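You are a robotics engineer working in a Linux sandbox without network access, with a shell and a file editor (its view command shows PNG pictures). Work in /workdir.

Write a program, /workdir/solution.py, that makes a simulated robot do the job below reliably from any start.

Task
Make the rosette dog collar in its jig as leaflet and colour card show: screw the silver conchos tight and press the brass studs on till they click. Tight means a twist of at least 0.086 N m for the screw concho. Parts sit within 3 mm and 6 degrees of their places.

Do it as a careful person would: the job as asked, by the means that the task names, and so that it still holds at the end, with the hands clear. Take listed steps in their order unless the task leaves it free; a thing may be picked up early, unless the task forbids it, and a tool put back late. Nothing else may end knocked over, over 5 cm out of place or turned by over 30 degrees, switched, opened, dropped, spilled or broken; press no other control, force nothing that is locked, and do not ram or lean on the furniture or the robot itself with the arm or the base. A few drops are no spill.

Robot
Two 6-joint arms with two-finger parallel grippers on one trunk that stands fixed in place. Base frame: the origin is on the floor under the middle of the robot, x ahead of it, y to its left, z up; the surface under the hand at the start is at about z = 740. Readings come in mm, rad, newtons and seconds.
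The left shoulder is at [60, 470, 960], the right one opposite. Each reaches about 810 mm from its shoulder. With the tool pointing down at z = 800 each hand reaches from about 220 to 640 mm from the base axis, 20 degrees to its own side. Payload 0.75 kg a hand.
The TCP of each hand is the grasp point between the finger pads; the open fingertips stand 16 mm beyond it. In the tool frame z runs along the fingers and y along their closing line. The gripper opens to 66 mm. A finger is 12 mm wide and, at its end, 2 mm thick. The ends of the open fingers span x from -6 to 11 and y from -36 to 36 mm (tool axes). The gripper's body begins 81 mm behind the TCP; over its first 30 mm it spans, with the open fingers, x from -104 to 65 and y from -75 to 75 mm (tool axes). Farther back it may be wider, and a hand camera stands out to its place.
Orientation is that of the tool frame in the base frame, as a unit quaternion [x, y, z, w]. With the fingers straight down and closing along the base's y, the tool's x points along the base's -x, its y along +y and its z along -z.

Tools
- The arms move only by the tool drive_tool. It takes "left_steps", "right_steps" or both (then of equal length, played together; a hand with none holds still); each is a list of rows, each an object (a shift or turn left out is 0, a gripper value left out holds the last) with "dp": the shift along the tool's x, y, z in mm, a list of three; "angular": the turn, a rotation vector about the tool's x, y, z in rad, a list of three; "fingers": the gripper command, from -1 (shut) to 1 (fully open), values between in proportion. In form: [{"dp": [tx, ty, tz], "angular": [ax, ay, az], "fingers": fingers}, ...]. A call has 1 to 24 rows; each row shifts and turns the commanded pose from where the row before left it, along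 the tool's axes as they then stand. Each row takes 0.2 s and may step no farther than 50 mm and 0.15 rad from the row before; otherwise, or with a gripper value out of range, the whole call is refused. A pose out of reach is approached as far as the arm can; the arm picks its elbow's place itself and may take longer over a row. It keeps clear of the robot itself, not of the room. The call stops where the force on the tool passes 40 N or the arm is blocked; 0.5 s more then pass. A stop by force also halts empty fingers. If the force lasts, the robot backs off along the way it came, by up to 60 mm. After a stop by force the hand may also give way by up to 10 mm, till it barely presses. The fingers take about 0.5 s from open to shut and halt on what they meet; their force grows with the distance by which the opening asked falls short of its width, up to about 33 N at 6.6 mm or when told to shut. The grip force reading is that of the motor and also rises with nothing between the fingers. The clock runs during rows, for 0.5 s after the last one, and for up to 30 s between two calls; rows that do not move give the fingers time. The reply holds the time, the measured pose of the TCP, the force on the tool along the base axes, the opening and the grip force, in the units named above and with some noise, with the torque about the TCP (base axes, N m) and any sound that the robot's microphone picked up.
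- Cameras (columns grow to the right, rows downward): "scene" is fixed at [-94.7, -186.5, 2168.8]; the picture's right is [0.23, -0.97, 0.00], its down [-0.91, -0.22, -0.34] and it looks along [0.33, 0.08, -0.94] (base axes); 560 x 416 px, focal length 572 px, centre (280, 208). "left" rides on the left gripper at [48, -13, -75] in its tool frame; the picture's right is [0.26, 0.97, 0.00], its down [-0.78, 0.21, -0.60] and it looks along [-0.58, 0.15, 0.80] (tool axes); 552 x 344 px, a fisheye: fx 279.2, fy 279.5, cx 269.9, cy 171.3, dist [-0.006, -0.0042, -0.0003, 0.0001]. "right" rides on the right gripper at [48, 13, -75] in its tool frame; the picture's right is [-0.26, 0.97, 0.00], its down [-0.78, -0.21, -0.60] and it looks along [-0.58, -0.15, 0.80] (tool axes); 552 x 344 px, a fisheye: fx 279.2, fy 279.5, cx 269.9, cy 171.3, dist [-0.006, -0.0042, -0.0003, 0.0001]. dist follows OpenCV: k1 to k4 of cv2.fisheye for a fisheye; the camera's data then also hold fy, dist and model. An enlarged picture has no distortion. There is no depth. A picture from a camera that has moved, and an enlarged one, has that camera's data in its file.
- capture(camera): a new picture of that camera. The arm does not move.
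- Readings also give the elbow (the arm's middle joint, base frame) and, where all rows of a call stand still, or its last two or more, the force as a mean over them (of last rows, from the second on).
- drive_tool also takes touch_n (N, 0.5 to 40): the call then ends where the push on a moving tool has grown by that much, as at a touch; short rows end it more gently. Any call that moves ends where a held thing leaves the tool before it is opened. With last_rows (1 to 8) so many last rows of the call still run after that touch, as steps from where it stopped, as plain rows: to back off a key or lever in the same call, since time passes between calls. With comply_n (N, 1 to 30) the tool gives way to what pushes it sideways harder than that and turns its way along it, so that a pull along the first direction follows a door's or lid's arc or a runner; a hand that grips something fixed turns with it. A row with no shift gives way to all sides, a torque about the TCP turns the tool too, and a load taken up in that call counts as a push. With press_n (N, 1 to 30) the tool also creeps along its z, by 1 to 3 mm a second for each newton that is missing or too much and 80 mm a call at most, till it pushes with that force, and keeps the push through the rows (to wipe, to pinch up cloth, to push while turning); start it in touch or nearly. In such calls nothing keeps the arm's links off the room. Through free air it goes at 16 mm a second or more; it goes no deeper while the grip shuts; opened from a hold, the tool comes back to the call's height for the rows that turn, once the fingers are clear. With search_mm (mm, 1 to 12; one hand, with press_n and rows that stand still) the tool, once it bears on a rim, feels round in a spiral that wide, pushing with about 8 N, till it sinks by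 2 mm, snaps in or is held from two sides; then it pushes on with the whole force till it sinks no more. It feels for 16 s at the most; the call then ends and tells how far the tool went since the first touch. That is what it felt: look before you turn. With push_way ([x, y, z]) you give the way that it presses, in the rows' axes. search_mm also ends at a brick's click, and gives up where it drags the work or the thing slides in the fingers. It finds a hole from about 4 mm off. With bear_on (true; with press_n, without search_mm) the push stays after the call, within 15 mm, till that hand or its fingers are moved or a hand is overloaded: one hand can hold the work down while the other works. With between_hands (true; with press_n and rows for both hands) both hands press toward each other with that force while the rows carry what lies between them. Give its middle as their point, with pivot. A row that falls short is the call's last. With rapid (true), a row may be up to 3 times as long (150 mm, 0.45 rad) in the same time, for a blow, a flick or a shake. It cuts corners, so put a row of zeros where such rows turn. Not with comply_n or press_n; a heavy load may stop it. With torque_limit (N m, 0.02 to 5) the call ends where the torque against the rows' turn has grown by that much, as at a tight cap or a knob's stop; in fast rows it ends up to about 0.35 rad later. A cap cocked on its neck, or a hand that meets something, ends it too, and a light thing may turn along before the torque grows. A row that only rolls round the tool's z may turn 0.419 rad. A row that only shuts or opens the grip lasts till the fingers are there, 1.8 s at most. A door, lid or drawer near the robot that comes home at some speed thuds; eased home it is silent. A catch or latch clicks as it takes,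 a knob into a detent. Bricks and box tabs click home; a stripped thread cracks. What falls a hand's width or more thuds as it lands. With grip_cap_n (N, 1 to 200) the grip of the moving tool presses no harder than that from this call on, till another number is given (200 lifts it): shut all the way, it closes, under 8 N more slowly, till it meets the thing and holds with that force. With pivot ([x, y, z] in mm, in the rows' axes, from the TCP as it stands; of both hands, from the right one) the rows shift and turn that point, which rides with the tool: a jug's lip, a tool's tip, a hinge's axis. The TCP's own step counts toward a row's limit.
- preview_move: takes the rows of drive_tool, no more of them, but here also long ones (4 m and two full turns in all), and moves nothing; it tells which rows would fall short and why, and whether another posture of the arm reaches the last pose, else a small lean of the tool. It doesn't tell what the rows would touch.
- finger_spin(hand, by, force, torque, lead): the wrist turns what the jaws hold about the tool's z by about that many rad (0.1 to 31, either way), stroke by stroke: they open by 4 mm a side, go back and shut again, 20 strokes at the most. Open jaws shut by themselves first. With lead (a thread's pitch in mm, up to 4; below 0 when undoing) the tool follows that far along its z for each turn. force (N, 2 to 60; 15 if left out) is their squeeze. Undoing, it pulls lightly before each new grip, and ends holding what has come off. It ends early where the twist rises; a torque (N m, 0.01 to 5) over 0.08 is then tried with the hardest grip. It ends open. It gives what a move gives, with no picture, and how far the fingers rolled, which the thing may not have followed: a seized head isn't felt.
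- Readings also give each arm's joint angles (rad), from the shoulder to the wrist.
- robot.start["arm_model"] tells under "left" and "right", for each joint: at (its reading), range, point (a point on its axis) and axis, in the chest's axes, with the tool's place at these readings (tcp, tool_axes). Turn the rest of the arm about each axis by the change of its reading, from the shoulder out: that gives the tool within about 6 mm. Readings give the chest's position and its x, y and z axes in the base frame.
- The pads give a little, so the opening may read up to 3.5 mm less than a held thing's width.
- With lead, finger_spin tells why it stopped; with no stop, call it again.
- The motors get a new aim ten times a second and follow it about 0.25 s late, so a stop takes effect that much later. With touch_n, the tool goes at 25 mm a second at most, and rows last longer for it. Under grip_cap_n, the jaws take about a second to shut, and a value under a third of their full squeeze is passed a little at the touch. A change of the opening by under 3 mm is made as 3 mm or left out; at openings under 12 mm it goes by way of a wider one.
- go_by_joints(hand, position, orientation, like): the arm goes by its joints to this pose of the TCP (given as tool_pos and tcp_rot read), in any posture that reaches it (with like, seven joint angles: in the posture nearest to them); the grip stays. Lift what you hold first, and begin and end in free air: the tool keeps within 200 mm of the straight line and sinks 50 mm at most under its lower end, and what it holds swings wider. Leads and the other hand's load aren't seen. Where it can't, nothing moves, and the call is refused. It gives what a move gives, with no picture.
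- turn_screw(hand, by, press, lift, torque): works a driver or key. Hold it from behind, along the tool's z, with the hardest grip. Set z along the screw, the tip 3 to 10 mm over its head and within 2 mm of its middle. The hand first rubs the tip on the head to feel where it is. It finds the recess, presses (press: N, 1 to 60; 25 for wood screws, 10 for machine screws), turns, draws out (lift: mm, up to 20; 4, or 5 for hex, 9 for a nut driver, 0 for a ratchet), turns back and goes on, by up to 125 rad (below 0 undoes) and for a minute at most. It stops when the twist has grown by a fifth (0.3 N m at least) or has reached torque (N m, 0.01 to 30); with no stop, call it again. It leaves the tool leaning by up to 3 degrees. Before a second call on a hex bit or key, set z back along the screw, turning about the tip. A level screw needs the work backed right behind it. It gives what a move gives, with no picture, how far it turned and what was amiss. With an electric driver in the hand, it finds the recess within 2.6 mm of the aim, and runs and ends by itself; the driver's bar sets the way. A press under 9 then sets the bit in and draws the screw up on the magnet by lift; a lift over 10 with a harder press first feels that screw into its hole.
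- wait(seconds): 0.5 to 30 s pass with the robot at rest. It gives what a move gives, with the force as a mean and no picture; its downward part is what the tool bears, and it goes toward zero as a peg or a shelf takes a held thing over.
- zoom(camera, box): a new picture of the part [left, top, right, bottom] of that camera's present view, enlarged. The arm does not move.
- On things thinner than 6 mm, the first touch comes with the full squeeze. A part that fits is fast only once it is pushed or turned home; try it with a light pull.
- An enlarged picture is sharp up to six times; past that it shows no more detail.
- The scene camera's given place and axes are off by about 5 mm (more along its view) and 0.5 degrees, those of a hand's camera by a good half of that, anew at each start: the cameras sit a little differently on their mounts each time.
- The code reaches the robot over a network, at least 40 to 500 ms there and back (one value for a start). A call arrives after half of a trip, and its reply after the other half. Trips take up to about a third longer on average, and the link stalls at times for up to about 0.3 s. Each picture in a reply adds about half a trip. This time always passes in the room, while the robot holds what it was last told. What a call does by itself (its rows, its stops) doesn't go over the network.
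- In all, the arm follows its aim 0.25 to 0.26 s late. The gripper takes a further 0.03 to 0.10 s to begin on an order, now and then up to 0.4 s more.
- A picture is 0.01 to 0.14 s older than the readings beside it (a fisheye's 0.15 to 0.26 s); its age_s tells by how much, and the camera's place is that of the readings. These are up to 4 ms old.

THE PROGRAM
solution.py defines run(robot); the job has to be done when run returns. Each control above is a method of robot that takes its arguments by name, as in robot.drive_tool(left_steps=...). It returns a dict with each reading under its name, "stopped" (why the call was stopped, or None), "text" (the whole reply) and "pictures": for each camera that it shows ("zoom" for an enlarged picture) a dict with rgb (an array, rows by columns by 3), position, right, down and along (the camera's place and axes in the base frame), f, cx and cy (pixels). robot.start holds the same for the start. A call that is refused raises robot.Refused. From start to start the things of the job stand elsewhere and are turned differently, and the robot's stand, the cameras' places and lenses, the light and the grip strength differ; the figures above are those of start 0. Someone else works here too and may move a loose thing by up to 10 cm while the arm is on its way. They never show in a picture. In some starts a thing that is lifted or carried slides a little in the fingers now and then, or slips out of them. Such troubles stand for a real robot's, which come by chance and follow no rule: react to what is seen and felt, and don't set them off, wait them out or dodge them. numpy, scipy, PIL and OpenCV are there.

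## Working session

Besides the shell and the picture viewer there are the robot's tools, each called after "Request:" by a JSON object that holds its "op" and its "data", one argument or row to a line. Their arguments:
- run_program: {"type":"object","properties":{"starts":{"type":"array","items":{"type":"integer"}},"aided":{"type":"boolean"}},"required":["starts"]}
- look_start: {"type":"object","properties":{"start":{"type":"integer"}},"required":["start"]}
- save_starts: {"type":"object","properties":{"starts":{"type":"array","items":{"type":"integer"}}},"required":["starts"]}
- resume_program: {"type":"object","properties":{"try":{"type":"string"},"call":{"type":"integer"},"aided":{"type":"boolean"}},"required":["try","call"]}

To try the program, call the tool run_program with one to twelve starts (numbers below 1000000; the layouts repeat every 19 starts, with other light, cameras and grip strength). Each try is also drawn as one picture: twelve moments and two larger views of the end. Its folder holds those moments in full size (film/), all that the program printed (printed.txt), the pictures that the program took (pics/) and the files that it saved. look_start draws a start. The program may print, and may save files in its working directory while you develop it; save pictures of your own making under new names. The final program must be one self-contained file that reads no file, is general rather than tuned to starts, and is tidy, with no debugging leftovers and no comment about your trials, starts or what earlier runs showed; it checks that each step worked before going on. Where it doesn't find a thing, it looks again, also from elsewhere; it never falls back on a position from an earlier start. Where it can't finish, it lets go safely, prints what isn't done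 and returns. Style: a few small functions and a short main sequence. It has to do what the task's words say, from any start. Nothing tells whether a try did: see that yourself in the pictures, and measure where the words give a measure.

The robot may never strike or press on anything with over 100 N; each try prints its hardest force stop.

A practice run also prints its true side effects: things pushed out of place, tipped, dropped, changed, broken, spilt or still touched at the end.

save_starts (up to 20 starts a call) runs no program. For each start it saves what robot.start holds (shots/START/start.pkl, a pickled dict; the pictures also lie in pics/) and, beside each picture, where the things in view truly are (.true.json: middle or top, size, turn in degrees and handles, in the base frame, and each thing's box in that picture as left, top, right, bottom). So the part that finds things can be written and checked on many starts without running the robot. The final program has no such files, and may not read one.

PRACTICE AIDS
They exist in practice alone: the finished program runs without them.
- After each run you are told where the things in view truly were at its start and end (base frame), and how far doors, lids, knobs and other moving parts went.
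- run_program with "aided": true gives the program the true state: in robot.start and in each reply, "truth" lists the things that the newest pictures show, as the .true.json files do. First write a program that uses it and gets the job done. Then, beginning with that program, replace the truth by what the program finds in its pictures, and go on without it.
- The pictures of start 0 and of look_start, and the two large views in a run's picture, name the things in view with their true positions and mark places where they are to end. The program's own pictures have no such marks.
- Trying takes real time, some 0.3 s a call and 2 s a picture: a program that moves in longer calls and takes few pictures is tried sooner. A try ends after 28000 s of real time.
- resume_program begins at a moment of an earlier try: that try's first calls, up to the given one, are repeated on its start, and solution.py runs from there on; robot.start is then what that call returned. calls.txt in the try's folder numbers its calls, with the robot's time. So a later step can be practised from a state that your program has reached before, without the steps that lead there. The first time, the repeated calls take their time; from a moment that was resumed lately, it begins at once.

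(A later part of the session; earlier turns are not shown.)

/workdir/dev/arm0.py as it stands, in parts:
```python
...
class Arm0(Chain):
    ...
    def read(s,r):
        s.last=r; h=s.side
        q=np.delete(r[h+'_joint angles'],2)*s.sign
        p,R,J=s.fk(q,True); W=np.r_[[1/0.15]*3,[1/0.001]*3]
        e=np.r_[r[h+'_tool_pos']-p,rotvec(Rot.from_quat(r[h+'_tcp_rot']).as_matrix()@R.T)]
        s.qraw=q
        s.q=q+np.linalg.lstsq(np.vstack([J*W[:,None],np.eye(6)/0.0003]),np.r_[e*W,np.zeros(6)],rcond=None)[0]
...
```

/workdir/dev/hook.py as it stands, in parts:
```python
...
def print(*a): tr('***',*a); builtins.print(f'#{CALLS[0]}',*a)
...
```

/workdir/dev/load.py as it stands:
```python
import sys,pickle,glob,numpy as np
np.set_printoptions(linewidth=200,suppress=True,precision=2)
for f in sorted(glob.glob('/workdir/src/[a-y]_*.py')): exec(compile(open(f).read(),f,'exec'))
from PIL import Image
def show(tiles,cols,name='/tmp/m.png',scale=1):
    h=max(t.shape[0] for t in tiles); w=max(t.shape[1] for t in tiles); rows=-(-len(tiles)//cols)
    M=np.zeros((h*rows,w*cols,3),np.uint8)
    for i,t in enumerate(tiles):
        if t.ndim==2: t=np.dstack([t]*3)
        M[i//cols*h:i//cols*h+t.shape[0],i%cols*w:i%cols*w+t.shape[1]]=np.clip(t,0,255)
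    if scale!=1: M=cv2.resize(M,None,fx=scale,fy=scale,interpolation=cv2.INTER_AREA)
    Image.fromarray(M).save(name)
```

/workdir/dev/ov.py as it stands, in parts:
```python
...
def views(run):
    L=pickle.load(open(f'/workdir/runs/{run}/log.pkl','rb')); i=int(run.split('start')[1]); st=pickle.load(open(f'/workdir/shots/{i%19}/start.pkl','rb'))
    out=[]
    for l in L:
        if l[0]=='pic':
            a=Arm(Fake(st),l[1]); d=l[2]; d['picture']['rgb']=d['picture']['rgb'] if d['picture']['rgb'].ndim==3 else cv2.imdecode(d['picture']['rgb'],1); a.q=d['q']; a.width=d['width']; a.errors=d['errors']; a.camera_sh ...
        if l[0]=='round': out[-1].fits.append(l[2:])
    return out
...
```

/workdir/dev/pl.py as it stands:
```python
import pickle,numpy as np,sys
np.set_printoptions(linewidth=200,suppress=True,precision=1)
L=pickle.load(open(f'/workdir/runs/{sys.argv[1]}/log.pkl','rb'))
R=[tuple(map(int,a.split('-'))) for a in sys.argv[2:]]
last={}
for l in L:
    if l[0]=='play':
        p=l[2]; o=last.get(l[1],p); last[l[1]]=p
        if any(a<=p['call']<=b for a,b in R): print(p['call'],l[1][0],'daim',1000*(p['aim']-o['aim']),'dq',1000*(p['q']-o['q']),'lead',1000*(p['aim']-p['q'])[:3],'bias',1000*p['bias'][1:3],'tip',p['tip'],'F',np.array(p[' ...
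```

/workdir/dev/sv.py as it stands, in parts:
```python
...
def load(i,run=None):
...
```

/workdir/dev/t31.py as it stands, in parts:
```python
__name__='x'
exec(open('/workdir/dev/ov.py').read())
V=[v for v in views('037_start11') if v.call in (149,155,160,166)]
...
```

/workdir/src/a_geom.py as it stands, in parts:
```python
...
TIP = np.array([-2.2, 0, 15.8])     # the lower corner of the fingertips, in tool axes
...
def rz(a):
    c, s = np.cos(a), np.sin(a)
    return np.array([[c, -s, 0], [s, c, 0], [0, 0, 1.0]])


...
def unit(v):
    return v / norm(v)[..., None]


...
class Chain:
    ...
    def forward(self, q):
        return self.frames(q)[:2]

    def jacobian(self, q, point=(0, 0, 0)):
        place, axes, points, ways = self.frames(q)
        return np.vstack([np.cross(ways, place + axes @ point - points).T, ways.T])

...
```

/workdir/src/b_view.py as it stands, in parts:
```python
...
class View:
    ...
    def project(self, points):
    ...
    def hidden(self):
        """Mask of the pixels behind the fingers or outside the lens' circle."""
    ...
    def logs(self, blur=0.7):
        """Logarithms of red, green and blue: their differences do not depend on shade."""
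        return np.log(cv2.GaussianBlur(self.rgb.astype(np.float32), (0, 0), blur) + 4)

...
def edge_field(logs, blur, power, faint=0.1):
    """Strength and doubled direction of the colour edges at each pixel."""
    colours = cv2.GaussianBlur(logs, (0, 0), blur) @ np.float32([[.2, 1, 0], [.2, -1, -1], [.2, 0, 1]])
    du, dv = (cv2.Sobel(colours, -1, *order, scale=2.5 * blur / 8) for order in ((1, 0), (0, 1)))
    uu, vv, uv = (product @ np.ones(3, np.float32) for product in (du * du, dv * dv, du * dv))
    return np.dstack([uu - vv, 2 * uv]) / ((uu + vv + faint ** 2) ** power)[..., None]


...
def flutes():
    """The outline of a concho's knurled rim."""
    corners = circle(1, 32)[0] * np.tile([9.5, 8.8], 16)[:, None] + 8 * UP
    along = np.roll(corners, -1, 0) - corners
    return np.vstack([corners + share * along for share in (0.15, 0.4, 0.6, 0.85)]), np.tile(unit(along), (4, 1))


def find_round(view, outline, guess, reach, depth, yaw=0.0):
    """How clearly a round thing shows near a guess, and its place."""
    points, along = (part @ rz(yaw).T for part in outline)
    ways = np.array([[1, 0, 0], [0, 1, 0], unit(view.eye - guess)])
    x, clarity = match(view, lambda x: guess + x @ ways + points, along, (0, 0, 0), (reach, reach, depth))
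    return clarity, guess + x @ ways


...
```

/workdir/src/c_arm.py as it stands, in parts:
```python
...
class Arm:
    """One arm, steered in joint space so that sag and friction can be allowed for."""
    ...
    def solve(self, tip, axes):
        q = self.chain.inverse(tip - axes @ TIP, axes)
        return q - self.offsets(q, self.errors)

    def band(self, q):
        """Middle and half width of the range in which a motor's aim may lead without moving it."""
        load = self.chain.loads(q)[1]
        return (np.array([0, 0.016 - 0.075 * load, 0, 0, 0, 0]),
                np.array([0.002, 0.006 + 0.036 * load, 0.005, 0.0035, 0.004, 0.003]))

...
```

```bash
cd /workdir; python3 dev/pl.py 043_start11 500-560 | sed -e 's/daim \[[^]]*\]//' -e 's/  */ /g' | head -50; grep -A28 "^#49[0-9] level" runs/043_start11/trace.txt | head -40 | cut -c1-120
```

```text
500 l dq [-3.9 1.4 0.4 -2. -6.3 2. ] lead [ 0.5 10.4 -14.9] bias [ 4.6 -6.9] tip [488.4 18. 768.1] F [-9. 10. 4.] w 30.0
501 l dq [ 0.8 6.6 -18.6 21.9 16. -20.4] lead [0.9 4.4 2.1] bias [ 5.1 -8.6] tip [491.1 17.4 768.8] F [-10. 10. 5.] w 30.0
502 l dq [ 173.9 258.1 -518.6 -527.3 750.9 1334.7] lead [ 1.8 9.6 -26.7] bias [ 2.1 -0.5] tip [489.3 17.9 769.9] F [-18. 12. 2.] w 17.8
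503 l dq [ -171.5 -266.4 534.4 510. -771.9 -1313.9] lead [ -0.7 -33.7 4.4] bias [ 2.1 -0.5] tip [491.7 18.1 770.8] F [ 11. -10. -6.] w 29.7
505 l dq [ -3.7 -1.4 8.9 14.9 7.6 -21.1] lead [ 2.4 9.6 -7.9] bias [ 3.9 -0.6] tip [487.5 20.2 767.4] F [-9. 10. 4.] w 29.7
506 l dq [ 4.6 3. 0.7 -28.6 -10. 28.3] lead [-0.4 7.1 -9.9] bias [ 4.3 -2. ] tip [489.2 20.1 766.7] F [-9. 9. 5.] w 29.7
507 l dq [ 176.5 262.2 -539.2 -501.7 779.4 1319. ] lead [ -3.5 11.2 -23.1] bias [ 3.1 -3.6] tip [490. 20.5 770.6] F [-19. 13. 3.] w 25.4
508 l dq [ -177.2 -267.7 536.6 518.1 -774.5 -1331.5] lead [ -0.7 -32. 1. ] bias [ 3.1 -3.6] tip [490.3 19.8 770.3] F [ 7. -6. -7.] w 30.4
510 l dq [ 1.6 4. 0. -13.9 3.3 17.2] lead [ -3.3 10.5 -12.1] bias [ 4.9 -3.8] tip [489.4 20.7 767.6] F [-6. 9. 4.] w 30.4
511 l dq [ -4.6 3.5 -1.6 18. -6.2 -28.2] lead [ -0.3 7.3 -12.4] bias [ 5.3 -5.6] tip [488.9 19.1 766.5] F [-9. 10. 4.] w 30.4
512 l dq [ 174.4 261.7 -539.3 -516.6 772.8 1335.5] lead [ 0.5 12.7 -26.7] bias [ 3.6 -6.6] tip [489.3 18. 770.4] F [-19. 12. 2.] w 25.4
513 l dq [ -171.1 -268.3 534.5 509.6 -767.6 -1321.4] lead [ -2.7 -31.1 1.4] bias [ 3.6 -6.6] tip [491.4 18.6 771.8] F [11. -8. -6.] w 30.4
515 l dq [ -2.7 8. 4. 8. 2.6 -14. ] lead [-1.2 6.7 -8.3] bias [ 6.8 -4. ] tip [488.1 20.2 765. ] F [-8. 10. 4.] w 30.4
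516 l dq [ 1.3 -11.7 14. -18.9 -10.1 20.1] lead [ -1.4 13.9 -21.7] bias [ 2.3 -3.4] tip [487.4 20.7 768.6] F [-10. 9. 4.] w 30.4
517 l dq [ -0.5 8.7 -18.9 21.3 3.4 -12.6] lead [ -1. 9.4 -11.3] bias [ 6.5 -11.8] tip [491.2 18.4 769.4] F [-10. 11. 3.] w 30.4
518 l dq [ 3.5 3.6 0.9 -22.5 5.5 17.5] lead [-4.3 4.5 -8.8] bias [ 5.2 -8.5] tip [490.2 19.9 766.4] F [-10. 11. 3.] w 30.4
519 l dq [ 169.6 261.5 -539.5 -492.5 768.6 1301.8] lead [ -1.5 8. -18.1] bias [ 1.7 -5.6] tip [490. 18.4 770.3] F [-18. 12. 2.] w 25.4
520 l dq [ -174.9 -269.4 537.5 512.2 -770.3 -1317.2] lead [ -0.8 -34.5 6.1] bias [ 1.7 -5.6] tip [490.5 17. 772.1] F [10. -9. -7.] w 30.4
522 l dq [ -2.7 7.6 5.3 12.9 2.6 -22.9] lead [ 2.8 4.7 -6.4] bias [3.6 0.4] tip [487.2 19.1 765. ] F [-9. 10. 3.] w 30.4
523 l dq [ 4.2 -7.3 2.6 -24.8 -4.6 24.1] lead [ 2. 8.4 -10.6] bias [ 0.1 -1.2] tip [489. 18.8 769.3] F [-9. 10. 4.] w 30.4
524 l dq [ 178.3 261.3 -535.9 -519.4 772.7 1339.9] lead [ -2.2 12.3 -28.8] bias [ 1.4 -2.9] tip [490.2 18.4 774.2] F [-18. 12. 1.] w 17.8
525 l dq [ -174.1 -262.6 529.2 507.9 -769.3 -1320.6] lead [ -2.4 -32.4 4.4] bias [ 1.4 -2.9] tip [491.7 18.5 772.3] F [11. -9. -6.] w 30.0
527 l dq [ -7.4 6.4 7.3 25.6 -3.8 -26.2] lead [ 0.3 10.1 -13.7] bias [ 5.5 -0.8] tip [487.4 19. 765.8] F [-8. 10. 4.] w 30.0
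528 l dq [ 3. 4.3 -13.8 -11.9 9.1 3.2] lead [-0.9 5.5 -6.5] bias [ 5.2 -7.4] tip [489.7 17.7 767.2] F [-9. 10. 4.] w 30.0
529 l dq [ 173.3 261.8 -536.9 -508.1 762.9 1322.7] lead [ -0.4 10.1 -21.5] bias [ 3. -4.7] tip [490.5 16.9 771.1] F [-18. 12. 3.] w 25.4
530 l dq [ -173.8 -268.2 535.1 525.5 -763.4 -1334.5] lead [ -0.8 -33.7 8. ] bias [ 3. -4.7] tip [491.7 17.1 771.7] F [ 11. -11. -6.] w 30.4
532 l dq [ -0.6 7.1 3.6 -14.4 0.7 13.3] lead [-1.7 6.2 -2.9] bias [4.5 2.2] tip [488.8 18. 766.1] F [-9. 10. 4.] w 30.4
533 l dq [ -3.1 -2. -0.1 9. -5.7 -16. ] lead [ 0.8 5.9 -3. ] bias [2.2 2.1] tip [489. 16.2 768. ] F [-9. 10. 4.] w 30.4
534 l dq [ 177.3 253.1 -520.3 -523. 759.2 1344. ] lead [ -1.4 20.7 -39.5] bias [1.7 2.1] tip [489.5 17.6 771.7] F [-18. 13. 2.] w 25.4
535 l dq [ -172.7 -257.5 523.7 512.8 -766.5 -1315.9] lead [ -2.8 -33.7 3.6] bias [1.7 2.1] tip [491.5 17.2 770.4] F [ 12. -10. -5.] w 30.4
537 l dq [ -8.7 6.4 -2. 28.2 10.4 -42.8] lead [ 2.9 6.3 -8.3] bias [ 3.8 -0.2] tip [486.9 16.4 765.7] F [-9. 10. 5.] w 30.4
538 l dq [ 7.2 1.2 -5.8 -31.8 -1.3 33. ] lead [-0. 3. -5.1] bias [ 1.7 -2.9] tip [490.1 16.3 767.5] F [-9. 9. 4.] w 30.4
539 l dq [ 173.6 257.8 -530.9 -512.2 769.5 1321.3] lead [ -0.4 12.8 -29.9] bias [ 0.1 -1.7] tip [488.8 16.2 772. ] F [-18. 12. 2.] w 25.4
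540 l dq [ -171.8 -266.7 530.5 513.8 -763.7 -1316.6] lead [ -2.8 -33.2 6.5] bias [ 0.1 -1.7] tip [491.4 16.5 772.5] F [ 11. -10. -6.] w 30.4
542 l dq [ -2.3 6.1 8.8 23.4 -11.2 -28.6] lead [-3. 8.3 -8.5] bias [4.7 1.2] tip [490.1 18.6 766.6] F [-11. 10. 3.] w 30.4
543 l dq [ 1.3 -1. -6.7 -23.2 9.5 24. ] lead [-4.7 8.5 -4.9] bias [ 3.8 -1.9] tip [490.1 17. 768.8] F [-10. 10. 3.] w 30.4
544 l dq [ 171.5 261.2 -538.5 -503. 770. 1311.5] lead [ -2.8 14.3 -22.5] bias [ 3.7 -1.1] tip [489.2 16.5 773. ] F [-18. 12. 3.] w 25.1
545 l dq [ -174.5 -263.5 545.4 515.1 -779.3 -1322.8] lead [ -2.5 -32.8 -1. ] bias [ 3.7 -1.1] tip [489.2 16.9 768.7] F [ 7. -6. -6.] w 30.4
547 l dq [ 174.6 267. -547.1 -511.1 774.9 1316.5] lead [ -3. 10.8 -20.9] bias [ 4.5 -3. ] tip [490.2 17. 770.9] F [-16. 12. 1.] w 17.8
548 l dq [ -174.5 -269. 545.2 504.5 -771. -1309.1] lead [ -2.7 -30.4 -0.3] bias [ 4.5 -3. ] tip [489.1 16.2 770.2] F [ 11. -11. -6.] w 30.0
550 l dq [ 176.5 262.3 -533.3 -505.7 768.1 1311.5] lead [ -4.9 18.4 -37.3] bias [ 6.4 -4.2] tip [490. 18.6 771.3] F [-16. 12. 2.] w 17.8
551 l dq [ -177.7 -253.7 522.4 510.7 -763.4 -1321.6] lead [ -1.4 -36.1 7.3] bias [ 6.4 -4.2] tip [489.6 14.9 768.2] F [ 12. -10. -6.] w 29.7
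553 l dq [ 2.9 -6.7 20.8 -1.2 -8.5 1.7] lead [ -1.1 8.8 -13.6] bias [ 4.3 -0.9] tip [487.9 19.6 765.8] F [-9. 10. 5.] w 29.7
554 l dq [ 1.8 2.3 -12.3 -10.8 10.6 17.6] lead [-2.1 6. -7.7] bias [ 3.9 -7.3] tip [489.4 18.1 767.6] F [-9. 9. 5.] w 29.7
555 l dq [ 173.3 260.2 -530.3 -499.4 762.4 1313.2] lead [ -1.6 12.6 -30.2] bias [ 2.7 -5.4] tip [489.4 19.1 769.8] F [-19. 13. 2.] w 25.7
556 l dq [ -173.3 -267.5 532.4 509.3 -767.9 -1317.3] lead [ -2.5 -31.2 2.1] bias [ 2.7 -5.4] tip [491.2 17.6 772. ] F [11. -9. -6.] w 29.7
558 l dq [ 1.1 5. 15.3 -18.5 -10.1 10.8] lead [ -2.9 8.6 -15.8] bias [ 6.6 -3.2] tip [487.8 20.6 764.7] F [-10. 8. 4.] w 29.7
559 l dq [ -5.3 -2. -13.4 41. 12. -42.5] lead [ 2. 7.8 -9.3] bias [ 3.9 -10.1] tip [489.1 18.1 769. ] F [-9. 9. 4.] w 29.7
560 l dq [ 177.3 258.2 -529.2 -533.4 765.4 1349.1] lead [ 1.2 13.1 -29.1] bias [ 3.4 -7.3] tip [489.2 18.9 772.3] F [-18. 12. 2.] w 17.8
#491 level 4 left h -108 l 35 [ 0.81 -0.96 -1.38]
#491 sight concho zoom [491.1   19.23 770.85] d [-0.72 -0.09  1.33] yaw 15.0 c 0.90
#491 sight concho zoom [491.1   19.23 770.85] d [-0. -0.  0.] yaw 15.0 c 0.90
#494 settle left 2 calls [-1.16  0.49 -1.13] 0.2 deg q2 0.85
#495 sight concho zoom [491.07  19.6  772.82] d [-0.03  0.37  1.97] yaw 15.0 c 0.73
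#495 sight concho zoom [491.07  19.6  772.82] d [-0. -0.  0.] yaw 15.0 c 0.73
#497 sight concho zoom [490.15  18.73 770.84] d [-0.92 -0.88 -1.98] yaw 15.0 c 0.82
#497 sight concho zoom [490.15  18.73 770.84] d [-0. -0.  0.] yaw 15.0 c 0.82
#501 settle left 4 calls [ 0.97 -1.37  0.22] 0.4 deg q2 1.38
#504 sight concho zoom [489.37  19.59 771.83] d [-0.78  0.86  0.99] yaw 1.9 c 0.80
#504 sight concho zoom [489.37  19.59 771.83] d [-0. -0.  0.] yaw 1.9 c 0.80
#506 settle left 2 calls [-0.13  0.56 -1.81] 0.3 deg q2 1.41
#509 sight concho zoom [489.57  19.09 771.83] d [ 0.2 -0.5  0. ] yaw 1.9 c 0.83
#509 sight concho zoom [489.57  19.09 771.83] d [-0. -0.  0.] yaw 1.9 c 0.83
#511 settle left 2 calls [-0.65  0.01 -2.01] 0.3 deg q2 1.40
#514 sight concho zoom [489.47  19.39 771.83] d [-0.1  0.3  0. ] yaw 1.9 c 0.79
#514 sight concho zoom [489.47  19.39 771.83] d [-0. -0.  0.] yaw 1.9 c 0.79
#518 settle left 4 calls [ 0.78  0.54 -2.1 ] 0.3 deg q2 1.40
#521 sight concho zoom [489.47  18.69 771.83] d [-0.  -0.7  0. ] yaw 1.9 c 0.81
#521 sight concho zoom [489.46  18.61 771.34] d [-0.01 -0.07 -0.49] yaw 1.9 c 0.82
#523 settle left 2 calls [-0.49  0.17  0.79] 0.3 deg q2 1.40
#526 sight concho zoom [489.62  18.04 773.31] d [ 0.16 -0.57  1.97] yaw 13.1 c 0.76
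#526 sight concho zoom [489.6   18.06 772.82] d [-0.01  0.01 -0.49] yaw 13.1 c 0.76
#528 settle left 2 calls [ 0.11 -0.38 -1.32] 0.4 deg q2 1.39
#531 sight concho zoom [489.7   17.06 772.82] d [ 0.1 -1.   0. ] yaw 13.1 c 0.82
#531 sight concho zoom [489.72  17.14 773.31] d [0.01 0.08 0.49] yaw 13.1 c 0.83
#533 settle left 2 calls [-0.75 -0.9  -0.58] 0.3 deg q2 1.39
#536 sight concho zoom [489.4   16.37 772.32] d [-0.32 -0.77 -0.99] yaw 11.2 c 0.76
#536 sight concho zoom [489.41  16.46 772.82] d [0.01 0.09 0.49] yaw 11.2 c 0.76
```

```bash
cd /workdir; cat > dev/t34.py <<'EOF'
__name__='x'
exec(open('/workdir/dev/ov.py').read())
def rim_depth(view,place,yaw,blur,power,faint):
    pts,al=(p@rz(yaw).T for p in flutes())
    seen=1-cv2.dilate(view.hidden(),np.ones((9,9)))
    F=edge_field(view.logs(0.5),blur,power,faint)*seen[...,None]
    ways=np.array([[1,0,0],[0,1,0],unit(view.eye-place)])
    lat=np.stack(np.meshgrid(np.linspace(-.3,.3,13),np.linspace(-.3,.3,13),np.linspace(-4,4,33)),-1).reshape(-1,3)
    px=view.project(place+(lat@ways)[:,None]+pts); p0=view.project(place+pts); du,dv=unit(view.project(place+pts+.1*al)-p0).T
    u,v=np.moveaxis(px,-1,0).astype(np.float32)
    s=(cv2.remap(F,u,v,cv2.INTER_LINEAR)*np.c_[dv*dv-du*du,-2*du*dv]).sum(2).mean(1)
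    return (place+lat[s.argmax()]@ways)[2]
for run,tag in (('043_start4','concho on post 5'),('043_start21','concho on post 5'),('043_start11','concho on post 3'),('043_start21','concho on post 7')):
    V=[v for v in views(run) if v.tag==tag and len(v.fits)==2 and len(v.fits[0][1][0])==128][1:][:36]
    R=[]
    for v in V:
        g,o,yaw,(c,p)=v.fits[-1]
        R.append([p[2],find_round(v,flutes(),p,0.4,4,yaw)[1][2]]+[rim_depth(v,p,yaw,*a) for a in ((1.6,.75,.1),(1.6,.75,.02),(1.6,.5,.01),(1.2,.85,.02),(2.2,.75,.02))])
    R=np.array(R); t=np.arange(len(R)); res=R-np.array([np.polyval(np.polyfit(t,r,1),t) for r in R.T]).T
    print(run,tag,len(R),'std',res.std(0),'max',abs(res).max(0)); print('  first',R[:3].mean(0),'last',R[-3:].mean(0))
EOF
python3 dev/t34.py
```

```text
043_start4 concho on post 5 32 std [0.64 0.17 0.17 0.15 0.16 0.18 0.16] max [1.3  0.39 0.33 0.34 0.37 0.5  0.34]
  first [769.85 770.21 770.26 770.26 770.26 770.18 770.26] last [766.09 766.03 766.01 765.93 765.93 766.01 765.93]
043_start21 concho on post 5 36 std [0.48 0.16 0.16 0.16 0.18 0.18 0.18] max [1.24 0.35 0.34 0.34 0.51 0.41 0.37]
  first [771.24 771.53 771.56 771.56 771.56 771.48 771.56] last [769.32 769.71 769.72 769.72 769.72 769.72 769.72]
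043_start11 concho on post 3 32 std [0.61 0.16 0.16 0.16 0.19 0.17 0.17] max [2.03 0.36 0.39 0.4  0.46 0.4  0.38]
  first [770.87 772.88 772.85 772.85 772.85 772.85 772.85] last [768.24 768.97 768.9  768.9  769.07 768.98 768.9 ]
043_start21 concho on post 7 36 std [0.45 0.12 0.14 0.14 0.16 0.15 0.14] max [1.26 0.29 0.35 0.35 0.38 0.42 0.4 ]
  first [769.2  771.07 771.06 771.06 771.06 771.06 771.06] last [767.28 769.18 769.14 769.14 769.22 769.06 769.06]
```

```bash
cd /workdir; cat > dev/t35.py <<'EOF'
exec(open('/workdir/dev/load.py').read())
class Fake:
    def __init__(s,start): s.start=start
np.set_printoptions(precision=1)
for run in sys.argv[1:]:
    L=pickle.load(open(f'/workdir/runs/{run}/log.pkl','rb')); i=int(run.split('start')[1]); st=pickle.load(open(f'/workdir/shots/{i%19}/start.pkl','rb'))
    for side in ('left','right'):
        a=Arm(Fake(st),side); P=[l[2] for l in L if l[0]=='play' and l[1]==side]
        rows=[]
        for p0,p,p1 in zip(P,P[1:],P[2:]):
            if np.abs(p1['bias']-p['bias']).max()>0:   # a learning move
                mid,half=a.band(p['q']); lead=p['aim']-p['q']; e=np.sign(lead-mid-p['bias'])
                miss=(p1['bias']-p['bias'])
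                rows.append((p['q'],lead,e,a.chain.loads(p['q']),miss!=0,lead-mid-p['bias']-e*half))
        q,lead,e,loads,ran,miss=map(np.array,zip(*rows))
        print(run,side,len(q),'miss now',1000*miss.std(0))
        for j in (1,2,4):
            m=ran[:,j]
            X=np.c_[np.ones(len(q)),loads[:,j],e[:,j],e[:,j]*loads[:,j]][m]
            X=X if j==1 else X[:,:3]
            c=np.linalg.lstsq(X,lead[m,j],rcond=None)[0]; r=lead[m,j]-X@c
            print('   j',j,'coef',1000*c,'half@mean %.1f'%(1000*(c[2]+(c[3]*loads[:,j].mean() if j==1 else 0))),'load %.2f'%loads[:,j].mean(),'res %.1f'%(1000*r.std()),'mad %.1f'%(1483*np.median(abs(r))),'lag1 %.2f'%np.corrcoef(r[1:],r[:-1])[0,1])
EOF
python3 dev/t35.py 043_start4 043_start11 043_start21 043_start0
```

```text
043_start4 left 202 miss now [3.  3.9 4.8 6.5 3.9 5.2]
   j 1 coef [ 18.1 -79.1  20.1  -3.7] half@mean 18.7 load 0.38 res 5.6 mad 5.1 lag1 0.66
   j 2 coef [-5.7 84.5  3.9] half@mean 3.9 load 0.15 res 10.1 mad 8.7 lag1 0.75
   j 4 coef [  -6.5 -109.5    2.5] half@mean 2.5 load -0.01 res 5.3 mad 5.4 lag1 0.62
043_start4 right 134 miss now [ 5.8  6.   4.3 10.1  4.5  9.4]
   j 1 coef [ 0.7 -3.6 10.2 19. ] half@mean 17.5 load 0.39 res 4.6 mad 2.7 lag1 0.40
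   j 2 coef [  3.3 -78.6   4.5] half@mean 4.5 load 0.16 res 6.6 mad 6.4 lag1 0.63
   j 4 coef [ 0.9 85.8  4.5] half@mean 4.5 load 0.01 res 6.2 mad 6.0 lag1 0.71
043_start11 left 398 miss now [2.4 5.8 6.3 6.7 4.  7.9]
   j 1 coef [ 13.8 -61.4  10.4  23.1] half@mean 20.1 load 0.42 res 6.6 mad 4.2 lag1 0.41
   j 2 coef [  1.6 -26.2   6.5] half@mean 6.5 load 0.17 res 7.4 mad 6.2 lag1 0.57
   j 4 coef [  2.4 170.    3.4] half@mean 3.4 load 0.01 res 7.5 mad 7.3 lag1 0.78
043_start11 right 124 miss now [5.  9.3 7.1 8.  4.  7.7]
   j 1 coef [ 1.4 -9.6  8.6 25.3] half@mean 18.4 load 0.39 res 8.8 mad 4.0 lag1 0.17
   j 2 coef [  0.  -69.5   4.1] half@mean 4.1 load 0.16 res 10.3 mad 10.7 lag1 0.61
   j 4 coef [  3.2 200.    3.7] half@mean 3.7 load 0.01 res 7.0 mad 5.5 lag1 0.63
043_start21 left 370 miss now [3.  6.2 8.2 6.7 4.9 6.7]
   j 1 coef [ 29.9 -96.5  28.6 -19.9] half@mean 19.5 load 0.46 res 8.0 mad 7.6 lag1 0.49
   j 2 coef [-55.8 340.7   6.5] half@mean 6.5 load 0.19 res 15.7 mad 19.6 lag1 0.77
   j 4 coef [  -1.6 -233.9    2.8] half@mean 2.8 load 0.01 res 9.4 mad 10.9 lag1 0.79
043_start21 right 293 miss now [3.6 4.6 7.  7.8 3.9 9. ]
   j 1 coef [-4.2 -8.3 -2.  55.5] half@mean 22.9 load 0.45 res 5.8 mad 4.5 lag1 0.63
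   j 2 coef [  15.3 -128.4    8.4] half@mean 8.4 load 0.18 res 7.7 mad 6.6 lag1 0.57
   j 4 coef [ 0.6 27.2  3.6] half@mean 3.6 load 0.02 res 5.2 mad 4.5 lag1 0.67
043_start0 left 94 miss now [4.8 5.1 5.1 9.9 3.9 9.5]
   j 1 coef [  8.6 -43.3   7.   32.6] half@mean 20.0 load 0.40 res 3.5 mad 3.1 lag1 0.06
   j 2 coef [-3.1 -0.1  5.2] half@mean 5.2 load 0.17 res 5.4 mad 4.6 lag1 0.33
   j 4 coef [  0.8 -33.2   4.6] half@mean 4.6 load 0.00 res 4.6 mad 4.2 lag1 0.44
043_start0 right 43 miss now [2.7 5.8 4.5 6.5 3.1 5.2]
   j 1 coef [  7.8 -51.6  15.3  15.4] half@mean 21.1 load 0.38 res 2.5 mad 2.5 lag1 0.19
   j 2 coef [ 0.  12.2  7. ] half@mean 7.0 load 0.17 res 3.1 mad 3.0 lag1 0.14
   j 4 coef [-4.4 -4.8  2.9] half@mean 2.9 load 0.00 res 3.6 mad 2.4 lag1 0.35
```

```bash
cd /workdir; sed -n '500,503p' runs/043_start11/calls.txt | cut -c1-700; ls runs/043_start11 | head -30; python3 - <<'EOF'
import pickle,numpy as np
np.set_printoptions(linewidth=200,suppress=True,precision=0)
for run,side in (('043_start21','left'),('043_start4','left')):
    L=pickle.load(open(f'/workdir/runs/{run}/log.pkl','rb'))
    P=[l[2] for l in L if l[0]=='play' and l[1]==side]
    for p in P[::len(P)//22]: print(p['call'],p['tag'][:18],1000*p['bias'],'q2 %.2f'%p['q'][2])
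EOF
```

```text
500 1281.8 s drive_tool
501 1283.6 s drive_tool
502 1288.0 s drive_tool
503 1293.3 s drive_tool
calls.txt
film
film.png
log.pkl
pics
printed.txt
solution.py
state0.pkl
state1003.pkl
state1054.pkl
state1103.pkl
state1220.pkl
state123.pkl
state1297.pkl
state1345.pkl
state1393.pkl
state161.pkl
state197.pkl
state229.pkl
state264.pkl
state301.pkl
state448.pkl
state53.pkl
state819.pkl
state91.pkl
trace.txt
4 survey of the benc [-0.  6. -0. -0. -0. -0.] q2 1.79
89 face strap [ 3. -0.  5.  1. -5.  4.] q2 0.77
144 large teal rosette [-1.  3. -2.  3.  5. -1.] q2 0.99
191 large red rosette [ 1.  4.  3.  1.  1. -4.] q2 1.44
282 small yellow roset [ -3.   4.  -2.   5.  -2. -14.] q2 1.92
333 small white rosett [ 1.  3.  2.  4. -4. -4.] q2 0.92
421 concho on post 3 [-0.  6. -2. -7. -3.  2.] q2 1.27
471 concho on post 3 [-1.  7. -5. -2.  1.  2.] q2 1.02
528 concho on post 3 [-2.  7. -6.  0.  3.  2.] q2 1.03
582 concho on post 3 [-1.  6. -3.  7.  2. -5.] q2 1.04
639 concho on post 3 [-1.  7. -6. -2.  4.  1.] q2 1.02
722 concho on post 5 [  2.  -1.  16. -11.  -2.  15.] q2 1.05
769 concho on post 5 [ -0.  -3.  21.  -1. -14.   6.] q2 0.72
825 concho on post 5 [ -0.  -6.  26.  -3. -15.   6.] q2 1.08
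881 concho on post 5 [ -1.  -9.  34.   4. -18.   0.] q2 0.71
931 concho on post 5 [  1. -10.  36.   6. -21.  -2.] q2 0.72
982 concho on post 5 [ -1. -16.  43.  12. -18.  -6.] q2 0.74
1377 stud on post 1 [  2.  10. -15.  31.   9. -27.] q2 1.26
1419 stud on post 1 [  2.  12. -10.   3.  11.   9.] q2 1.23
1465 stud on post 2 [  2.  14. -19.  32.  12. -25.] q2 1.24
1504 stud on post 2 [ -0.   9. -15.  31.  10. -26.] q2 1.23
1546 stud on post 4 [  2.   5.   4. -11.   0.   8.] q2 1.60
1591 stud on post 4 [ -2.   7.   3.  -5. -12.  -4.] q2 1.04
4 survey of the benc [-0.  4. -0. -0. -0. -0.] q2 1.79
73 face strap [-0.  4.  0. -3.  4.  3.] q2 1.59
104 large teal rosette [ 0. -0.  5.  5. -3.  0.] q2 1.57
135 large red rosette [-0. -1.  2. -3. -2.  4.] q2 2.21
167 large purple roset [-2. -2.  6. 11.  2. -9.] q2 2.33
196 small yellow roset [-1. -2.  8. -3. -9. -2.] q2 2.22
223 small white rosett [-3. -1.  7. -0. -6.  0.] q2 2.38
254 small white rosett [-3. -0.  5. -3. -4. -1.] q2 1.34
287 small orange roset [ 0. -3.  8. -8. -9.  4.] q2 1.24
353 concho on post 3 [-1. -3.  6. -7. -1.  2.] q2 1.29
382 concho on post 3 [-0. -1.  9.  5. -9. -9.] q2 1.08
416 concho on post 3 [-1. -2. 10. -1. -6. -5.] q2 1.09
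451 concho on post 3 [-0. -1.  7. -1. -4. -3.] q2 1.93
484 concho on post 5 [0. 0. 0. 0. 0. 0.] q2 1.79
551 concho on post 5 [ -6. -15.  36.   4. -19.   4.] q2 1.76
585 concho on post 5 [ -5. -11.  28.   4. -13.   7.] q2 0.82
620 concho on post 5 [-6. -9. 24.  4. -9.  7.] q2 1.76
839 stud on post 1 [ 1.  7. -9. 12.  3. -7.] q2 1.46
864 stud on post 2 [-1. 11. -7.  4.  1.  0.] q2 1.73
893 stud on post 2 [-1.  8. -6. 11. -1. -5.] q2 1.51
921 stud on post 4 [ 0.  5.  1. -2. -1.  1.] q2 2.01
946 stud on post 4 [ 1.  6.  4. -0. -8.  1.] q2 1.36
1010 stud on post 6 [ 0.  8.  0. -1. -5. -2.] q2 1.31
```

```bash
cd /workdir; cat > dev/t36.py <<'EOF'
exec(open('/workdir/dev/load.py').read())
import os
class Fake:
    def __init__(s,start): s.start=start
np.set_printoptions(precision=2)
if not os.path.exists('/tmp/moves.pkl'):
  D=[]
  for run in ['043_start4','043_start11','043_start21','043_start0']:
    L=pickle.load(open(f'/workdir/runs/{run}/log.pkl','rb')); i=int(run.split('start')[1]); st=pickle.load(open(f'/workdir/shots/{i%19}/start.pkl','rb'))
    for side in ('left','right'):
        a=Arm(Fake(st),side); P=[l[2] for l in L if l[0]=='play' and l[1]==side]; rows=[]
        for p,p1 in zip(P,P[1:]):
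            if (p['aim']==p['q']).all(): rows.append(None); continue
            if np.abs(p1['bias']-p['bias']).max()>0 and np.any(p1['bias']):
                mid,half=a.band(p['q']); lead=p['aim']-p['q']; ran=p1['bias']!=p['bias']
                # edge: the one that makes the learnt step consistent
                db=p1['bias']-p['bias']; r=lead-mid-p['bias']
                best=min(((np.abs(np.abs(r-db/g)-half)[ran].sum(),g) for g in np.arange(.4,.901,.01))); miss=db/best[1]; e=np.sign(r-miss)*ran
                J=a.chain.jacobian(p['q']); pl=a.chain.forward(p['q'])[0]
                rows.append(dict(q=p['q'],y=lead-mid-e*half,e=e,J=J,Jt=a.chain.jacobian(p['q'],TIP),p=pl,load=a.chain.loads(p['q'])[1],miss=miss,tag=p['tag']))
        D.append(rows)
  pickle.dump(D,open('/tmp/moves.pkl','wb'))
D=pickle.load(open('/tmp/moves.pkl','rb'))
def kf(rows,h,show=False):
    sv,sw,qv,qw,qm,nv,nw,nj,nj1,ph,pm,pl=h
    x=np.zeros(19); T=np.r_[[sv]*3,[sw/1e3]*3]
    P=np.diag(np.r_[T,np.array([.3,1,.6,.4,.4,.4])*pm/1e3,np.array([.25,1,.5,.3,.3,.3])*ph/1e3,pl/1e3]**2); E=[];nll=0
    Q=np.diag(np.r_[[qv]*3,[qw/1e3]*3,np.array([.3,1,.6,.4,.4,.4])*qm/1e3,np.zeros(7)]**2)
    for r in rows:
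        if r is None: x[:6]=0; P[:6]=0; P[:,:6]=0; P[:6,:6]=np.diag(T**2); continue
        Ji=np.linalg.inv(r['J']); A=np.eye(6); A[:3,3:]=np.cross(np.eye(3),r['p']-[450,0,800]).T
        H=np.c_[Ji@A,np.eye(6),np.diag(r['e']),np.array([0,r['load']-.42,0,0,0,0])]
        R=Ji@np.diag(np.r_[[nv]*3,[nw/1e3]*3]**2)@Ji.T+np.diag((np.array([nj,nj1,nj,nj,nj,nj])/1e3)**2)
        m=r['e']!=0; P=P+Q; inn=(r['y']-H@x)*m; E.append(r['Jt']@inn)
        H,R,inn=H[m],R[m][:,m],inn[m]; S=H@P@H.T+R; d2=inn@np.linalg.solve(S,inn)
        nll+=np.linalg.slogdet(S)[1]/2+(4+m.sum())/2*np.log(1+d2/4)
        S=S+R*max(0,d2/12-1)
        K=P@H.T@np.linalg.inv(S); x=x+K@inn; P=P-K@H@P
    if show: print('   x',x[:3],1000*x[3:6],1000*x[6:12],1000*x[12:])
    return np.array(E),nll
if __name__=='__main__':
    from scipy.optimize import minimize
    h=np.array([4,12,.05,.3,.3,.5,2,1,2,4,4,20.])
    res=minimize(lambda z:sum(kf(r,h*np.exp(z))[1] for r in D),np.zeros(12),method='L-BFGS-B',options=dict(maxiter=12,eps=1e-3)); h=h*np.exp(res.x); print(h)
    for rows in D:
        old=np.array([r['Jt']@r['miss'] for r in rows if r]); E,_=kf(rows,h,True)
        f=lambda E:'rms %s p90 %s ang %.1f'%(np.sqrt((E[:,:3]**2).mean(0)),np.percentile(abs(E[:,:3]),90,0),1000*np.sqrt((E[:,3:]**2).mean()))
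        print(len(E),'old',f(old),'| new',f(E))
EOF
time python3 dev/t36.py
```

```text
[ 5.18 10.39  0.12  0.37  0.17  0.55  1.87  0.74  0.55  2.91  6.21 15.1 ]
   x [ -2.56   3.56 -13.08] [16.94 12.97 -1.4 ] [ -0.84 -11.83  -4.28   0.54  -0.05  -1.06] [ 0.35  1.33  1.48 -0.83 -0.27 -0.96  4.38]
201 old rms [1.45 1.35 1.9 ] p90 [2.08 1.85 2.11] ang 5.4 | new rms [1.1  0.71 0.87] p90 [1.37 1.14 1.22] ang 3.3
   x [ -1.84  -3.1  -12.49] [-19.85   9.98  -6.58] [-0.58 -7.95 -5.52 -0.9   0.15 -0.21] [ 0.31 -0.87  0.34 -0.66 -0.91  0.02 13.17]
134 old rms [1.85 1.8  2.59] p90 [2.55 2.27 2.1 ] ang 7.2 | new rms [0.99 1.03 0.92] p90 [1.59 1.25 1.32] ang 3.6
   x [-1.32  2.4  -9.47] [14.67  5.76 -3.66] [-1.33 -4.14 -4.7   0.37 -0.86 -0.4 ] [ 0.36 -1.33  1.78 -1.2  -1.56 -0.07  9.37]
395 old rms [1.52 1.27 1.91] p90 [2.31 1.85 3.3 ] ang 4.5 | new rms [1.26 0.95 1.27] p90 [1.7  1.56 1.67] ang 3.1
   x [ -1.82  -2.98 -11.94] [-18.05  11.77  -3.74] [-1.27 -8.5  -5.69  0.49 -1.65 -0.64] [ 0.41 -0.93  0.78 -1.45 -1.01 -0.23  3.16]
123 old rms [1.87 1.99 2.88] p90 [2.18 2.5  3.  ] ang 6.1 | new rms [1.34 1.35 1.8 ] p90 [1.69 1.47 1.76] ang 3.7
   x [-3.8   1.16 -8.1 ] [ 2.51 16.18 -0.56] [-0.35 -4.85 -4.9  -1.04 -1.27  0.2 ] [ 0.81 -0.74  0.79 -1.5  -1.49 -0.48  5.29]
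368 old rms [1.36 1.51 1.42] p90 [1.99 2.14 2.12] ang 4.6 | new rms [1.04 0.85 1.04] p90 [1.47 1.39 1.42] ang 3.1
   x [ -1.24  -2.34 -14.32] [-18.12  21.72  -8.77] [-0.54 -8.59 -5.82 -0.75 -1.32  0.04] [ 0.94 -0.16  2.63 -1.57 -1.93 -0.19 13.42]
293 old rms [1.5  1.93 2.22] p90 [2.49 2.69 3.59] ang 5.1 | new rms [0.99 1.13 1.2 ] p90 [1.63 1.77 1.87] ang 3.1
   x [ -1.11   4.76 -11.68] [18.43 11.18  3.58] [ 0.26 -9.16 -4.67 -1.07 -1.08 -0.89] [ 0.77  0.85  2.05 -1.92 -1.61 -1.1   2.07]
95 old rms [1.78 2.36 2.44] p90 [2.87 2.7  3.25] ang 7.0 | new rms [0.71 0.93 0.9 ] p90 [1.21 1.36 1.49] ang 3.1
   x [ -3.46  -2.36 -10.71] [-6.77 16.06  0.01] [  0.13 -14.86  -4.05   1.58  -0.25   0.5 ] [ 0.12  1.29  1.92 -1.61 -1.79 -0.81 12.85]
44 old rms [1.5  1.65 1.9 ] p90 [2.38 2.29 3.19] ang 5.3 | new rms [0.81 1.24 1.06] p90 [1.44 1.6  1.42] ang 3.5
real	0m31.302s
user	0m32.132s
sys	0m0.089s
```

```bash
cd /workdir; cat > dev/t37.py <<'EOF'
exec(open('/workdir/dev/load.py').read())
D=pickle.load(open('/tmp/moves.pkl','rb'))
class Fake:
    def __init__(s,start): s.start=start
a=Arm(Fake(pickle.load(open('/workdir/shots/0/start.pkl','rb'))),'left')
np.set_printoptions(precision=1)
# batch: per arm coefs, per segment E
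for rows in D:
    seg=0; Hs=[];ys=[]; nseg=sum(r is None for r in rows)+1
    for r in rows:
        if r is None: seg+=1; continue
        Ji=np.linalg.inv(r['J']); A=np.eye(6); A[:3,3:]=np.cross(np.eye(3),r['p']-[450,0,800]).T
        l=a.chain.loads(r['q']); mid,half=a.band(r['q']); y=r['y']+mid+r['e']*half
        HE=np.zeros((6,6*nseg)); HE[:,6*seg:6*seg+6]=Ji@A
        H=np.c_[np.diag(l)[:,1:5],np.eye(6)[:,1:3],np.diag(r['e']),np.diag(r['e']*abs(l))[:,1:3],HE]
        R=Ji@np.diag(np.r_[[.55]*3,[1.9/1e3]*3]**2)@Ji.T+np.eye(6)*1e-6; m=r['e']!=0
        W=np.linalg.cholesky(np.linalg.inv(R[m][:,m])).T; Hs.append(W@H[m]); ys.append(W@y[m])
    H=np.vstack(Hs); y=np.concatenate(ys); pr=np.diag(np.r_[[1/.3]*4,[1/.05]*2,[1/.05]*8,np.tile([1/30]*3+[1/.05]*3,nseg)]); w=np.ones(len(y))
    for _ in range(5):
        x=np.linalg.lstsq(np.vstack([H*w[:,None],pr]),np.r_[y*w,np.zeros(len(pr))],rcond=None)[0]; r=y-H@x; w=1/np.sqrt(1+(r/2)**2)
    print('slope',1000*x[:4],'const',1000*x[4:6],'half',1000*x[6:12],1000*x[12:14],'rms %.2f'%r.std())
    for s in range(nseg): print('      E',x[14+6*s:17+6*s],1000*x[17+6*s:20+6*s])
EOF
python3 dev/t37.py
```

```text
slope [ -59.4  -23.1  -97.4 -102.8] const [-2.5 -1.7] half [ 2.4 10.4  7.4  2.3  3.8  2.5] [26.2 -4.2] rms 1.01
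      E [ -4.4   3.  -11. ] [11.4 15.7 -1.4]
      E [ -6.7   2.6 -11.2] [ 19.9  16.4 -18.7]
      E [ -3.4   3.4 -13.9] [18.1 15.3 -1.8]
slope [ -44.6  -42.2 -172.4  -38.4] const [-10.    1.4] half [3.  5.3 1.7 2.3 3.7 3. ] [33.4 21.7] rms 1.23
      E [ -0.2  -3.6 -15.5] [-19.9  17.   -3. ]
      E [ -2.6  -4.1 -16.5] [-25.9  13.9  -7. ]
slope [ -59.9   -9.2 -150.7 -113.5] const [-3.7 -2.5] half [2.5 6.7 4.8 2.3 3.2 3.2] [31.  10.6] rms 1.18
      E [-3.3  1.2 -9.2] [ 5.4 17.7  3.9]
      E [ -5.6   3.4 -12.2] [ 19.7  23.6 -18.2]
      E [ -4.2   3.7 -15.4] [ 21.   20.6 -14.8]
      E [ -4.1   2.4 -15. ] [19.7 15.4 -0.7]
      E [ -2.6   3.  -14.9] [22.3 11.  -5.7]
slope [ -62.2  -36.  -158.8  -49.4] const [-5.3  1.3] half [2.8 6.3 5.7 2.3 3.4 2.7] [32.7 -1.2] rms 1.34
      E [  0.5  -3.4 -14.9] [-20.2  19.6  -3.9]
      E [ -0.9  -4.3 -19.4] [-23.8  13.8 -21.7]
      E [ -2.5  -4.5 -16.2] [-22.5  15.7  -2.7]
slope [ -62.5  -19.5 -155.   -53.2] const [-1.2 -1.5] half [2.9 6.4 3.3 1.9 2.9 2.6] [32.9 15. ] rms 1.09
      E [ -3.1   2.6 -11.9] [14.8 16.8  2.3]
      E [ -5.7   5.6 -14. ] [ 21.6  22.9 -10.6]
      E [ -3.    4.2 -15.1] [25.7 23.  -1.2]
      E [ -4.9   1.9 -12. ] [ 5.6 23.4  0.6]
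slope [ -56.4  -11.8 -123.   -56.8] const [-5.2 -2.1] half [3.6 6.7 4.2 1.  2.4 3.1] [33.6 19.2] rms 1.30
      E [ -0.8  -3.7 -13. ] [-17.9  12.6  -1.7]
      E [ -0.9  -3.  -17. ] [-20.9  24.   -9.7]
slope [ -63.7   -7.8 -128.4  -80.4] const [-1.3 -5.2] half [3.  7.3 3.9 2.  2.2 2.5] [34.3 19.5] rms 1.02
      E [ -2.4   4.9 -14.2] [21.8 17.1  3.2]
slope [ -62.5  -26.6 -144.7  -73.4] const [-3.7  0.2] half [ 2.1 10.8  5.7  1.2  2.   1.7] [26.7  9.3] rms 1.01
      E [ -3.2  -2.5 -11.4] [-10.3  14.9  -0.8]
```

```bash
cd /workdir; cat > dev/t38.py <<'EOF'
exec(open('/workdir/dev/load.py').read())
D=pickle.load(open('/tmp/moves.pkl','rb'))
class Fake:
    def __init__(s,start): s.start=start
st=pickle.load(open('/workdir/shots/0/start.pkl','rb')); arms=[Arm(Fake(st),s) for s in ('left','right')]
def terms(a,q,e):
    A=np.eye(6); A[:3,3:]=np.cross(np.eye(3),a.chain.forward(q)[0]-[450,0,800]).T; l=a.chain.loads(q)
    return np.c_[np.linalg.solve(a.chain.jacobian(q),A),np.diag(l),np.diag(e),np.diag(e*abs(l)),np.eye(6)]
R2=[]
for k,rows in enumerate(D):
    a=arms[k%2]; out=[('sync',terms(a,a.q,np.zeros(6)))]; last=None
    for r in rows:
        if r is None: out.append(('sync',terms(a,last,np.zeros(6)))); continue
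        mid,half=a.band(r['q']); last=r['q']
        out.append((terms(a,r['q'],r['e']),r['y']+mid+r['e']*half,r['e']!=0,np.linalg.inv(r['J']),r['Jt']))
    R2.append(out)
MEAN=np.r_[np.zeros(6),0,-60,-22,-140,-70,0,2.7,7,4.5,2,3,2.6,0,32,10,0,0,0,np.zeros(6)]/1e3
def kf(rows,h,show=False):
    sv,sw,qv,qw,nv,nw,nj,ps,ph,pm,s1,s2,qm=h
    x=MEAN.copy(); T=np.r_[[sv]*3,[sw/1e3]*3]
    P=np.diag(np.r_[T,np.array([0,1,1,3,3,0])*ps/1e3,np.array([.3,1,.6,.3,.3,.3])*ph/1e3,np.zeros(6),np.ones(6)*pm/1e3]**2); E=[];nll=0;first=[];fresh=0
    Q=np.diag(np.r_[[qv]*3,[qw/1e3]*3,np.zeros(18),np.ones(6)*qm/1e3]**2)
    for r in rows:
        if isinstance(r[0],str):
            x[:6]=0; P[:6]=0; P[:,:6]=0; P[:6,:6]=np.diag(T**2); H=r[1]; S=H@P@H.T+np.diag((np.array([s2,s1,s2,s2,s2,s2])/1e3)**2); K=P@H.T@np.linalg.inv(S); x=x-K@H@x; P=P-K@H@P; fresh=1; continue
        H,y,m,Ji,Jt=r
        R=Ji@np.diag(np.r_[[nv]*3,[nw/1e3]*3]**2)@Ji.T+np.eye(6)*(nj/1e3)**2
        P=P+Q; inn=(y-H@x)*m; E.append(Jt@inn)
        if fresh: first.append(E[-1][:3]); fresh=0
        H,R,inn=H[m],R[m][:,m],inn[m]; S=H@P@H.T+R; d2=inn@np.linalg.solve(S,inn)
        nll+=np.linalg.slogdet(S)[1]/2+(4+m.sum())/2*np.log(1+d2/4)
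        S=S+R*max(0,d2/12-1)
        K=P@H.T@np.linalg.inv(S); x=x+K@inn; P=P-K@H@P
    if show: print('   x',x[:3],1000*x[3:6],1000*x[7:11],1000*x[12:18],'first',*np.round(first,1))
    return np.array(E),nll
from scipy.optimize import minimize
np.set_printoptions(precision=1)
h=np.array([15,25,.1,.3,.5,2,.7,10,2,2,8,5,.1])
res=minimize(lambda z:sum(kf(r,h*np.exp(z))[1] for r in R2),np.zeros(len(h)),method='L-BFGS-B',options=dict(maxiter=15,eps=1e-3)); h=h*np.exp(res.x); print(h.round(2).tolist(),res.fun)
f=lambda E:'rms %s p90 %s ang %.1f'%(np.sqrt((E[:,:3]**2).mean(0)).round(2).tolist(),np.percentile(abs(E[:,:3]),90,0),1000*np.sqrt((E[:,3:]**2).mean()))
for rows in R2: print(f(kf(rows,h,True)[0]))
for name,ch in (('all',{}),('no const',{9:0,12:0}),('no slopes',{7:0}),('no half',{8:0}),('only twist',{7:0,8:0,9:0,12:0}),('small q',{2:.04,3:.1})):
    g=h.copy()
    for k,v in ch.items(): g[k]=v
    o=[kf(r,g) for r in R2]; print(name,f(np.vstack([k[0] for k in o])),'%.0f'%sum(k[1] for k in o))
EOF
time python3 dev/t38.py
```

```text
[12.01, 28.43, 0.11, 0.27, 0.56, 1.86, 0.59, 3.27, 0.95, 1.01, 8.86, 7.8, 0.07] -51068.12195568161
   x [ -3.6   3.5 -14.1] [17.8 15.1 -1.8] [ -58.3  -23.7 -132.   -74.1] [2.3 8.2 5.1 1.9 3.3 2.2] first [-0.9  1.5  1.3] [7.1 0.8 4.7] [ 0.6 -0.3  1.8]
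rms [0.89, 0.65, 0.77] p90 [1.2 1.1 1.1] ang 2.7
   x [ -2.5  -3.8 -15.2] [-23.8  12.4  -5.9] [ -60.   -24.4 -152.4  -61.2] [2.5 6.5 3.9 2.1 3.  2.7] first [1.1 3.  1.8] [-4.9  1.9  1.7]
rms [0.92, 0.8, 0.78] p90 [1.4 1.3 1.2] ang 2.8
   x [ -2.8   3.1 -13.9] [21.2 10.5 -5.5] [ -59.8  -20.4 -148.2  -67. ] [2.4 6.3 5.  1.9 2.6 2.7] first [-1.3  0.4  3.2] [ 8.6 -0.4  6.9] [ 8.3 -0.2  2.5] [-1.6  0.3 -1. ] [-0.2  0.8  0.6]
rms [1.11, 0.85, 1.05] p90 [1.6 1.4 1.7] ang 2.7
   x [ -2.1  -3.8 -14.8] [-21.6  13.4  -2.9] [ -62.5  -21.1 -135.9  -64. ] [2.5 6.4 4.2 1.9 3.  2.8] first [1.  5.  2.9] [-11.3   1.9   1. ] [ 0.2 -1.5 -0.9]
rms [1.38, 1.07, 1.01] p90 [1.6 1.6 1.4] ang 3.0
   x [ -5.3   1.5 -12. ] [ 6.2 23.1 -0.5] [ -63.5  -22.4 -146.8  -66.3] [2.8 6.6 4.1 1.9 2.8 2.5] first [-1.1  0.6  1.8] [6.9 1.5 5.7] [ 1.7 -0.8  4.4] [-2.3 -0.3  0.4]
rms [0.94, 0.82, 0.92] p90 [1.4 1.3 1.4] ang 2.5
   x [ -1.9  -2.9 -16.9] [-20.8  25.5  -9.2] [ -62.2  -20.7 -135.1  -67.6] [3.  7.5 5.6 1.9 2.5 2.8] first [1.1 3.9 2.4] [0.1 2.  3. ]
rms [0.92, 1.01, 1.12] p90 [1.6 1.7 1.8] ang 2.7
   x [ -1.9   5.2 -14.2] [21.1 15.5  3.9] [ -64.6  -23.7 -135.   -66. ] [2.8 8.  5.2 2.  2.5 2.2] first [-1.3  1.5 -1.3]
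rms [0.64, 0.79, 0.74] p90 [1.1 1.3 1.3] ang 2.6
   x [ -3.3  -2.5 -10.5] [-7.9 14.6  0. ] [ -64.8  -23.8 -138.6  -71.1] [2.3 8.6 5.1 1.8 2.7 2.3] first [-0.7  1.5  0.8]
rms [0.77, 0.87, 0.77] p90 [1.4 1.5 1.2] ang 2.9
all rms [0.99, 0.86, 0.96] p90 [1.5 1.4 1.5] ang 2.7 -51068
no const rms [1.0, 0.86, 0.98] p90 [1.5 1.4 1.5] ang 2.7 -51018
no slopes rms [0.99, 0.86, 0.96] p90 [1.4 1.4 1.5] ang 2.7 -51064
no half rms [1.0, 0.87, 0.99] p90 [1.5 1.4 1.5] ang 2.7 -50895
only twist rms [1.0, 0.88, 1.03] p90 [1.5 1.4 1.6] ang 2.8 -50768
small q rms [1.04, 0.87, 0.96] p90 [1.5 1.4 1.5] ang 2.7 -50894
real	0m24.968s
user	0m26.125s
sys	0m0.086s
```

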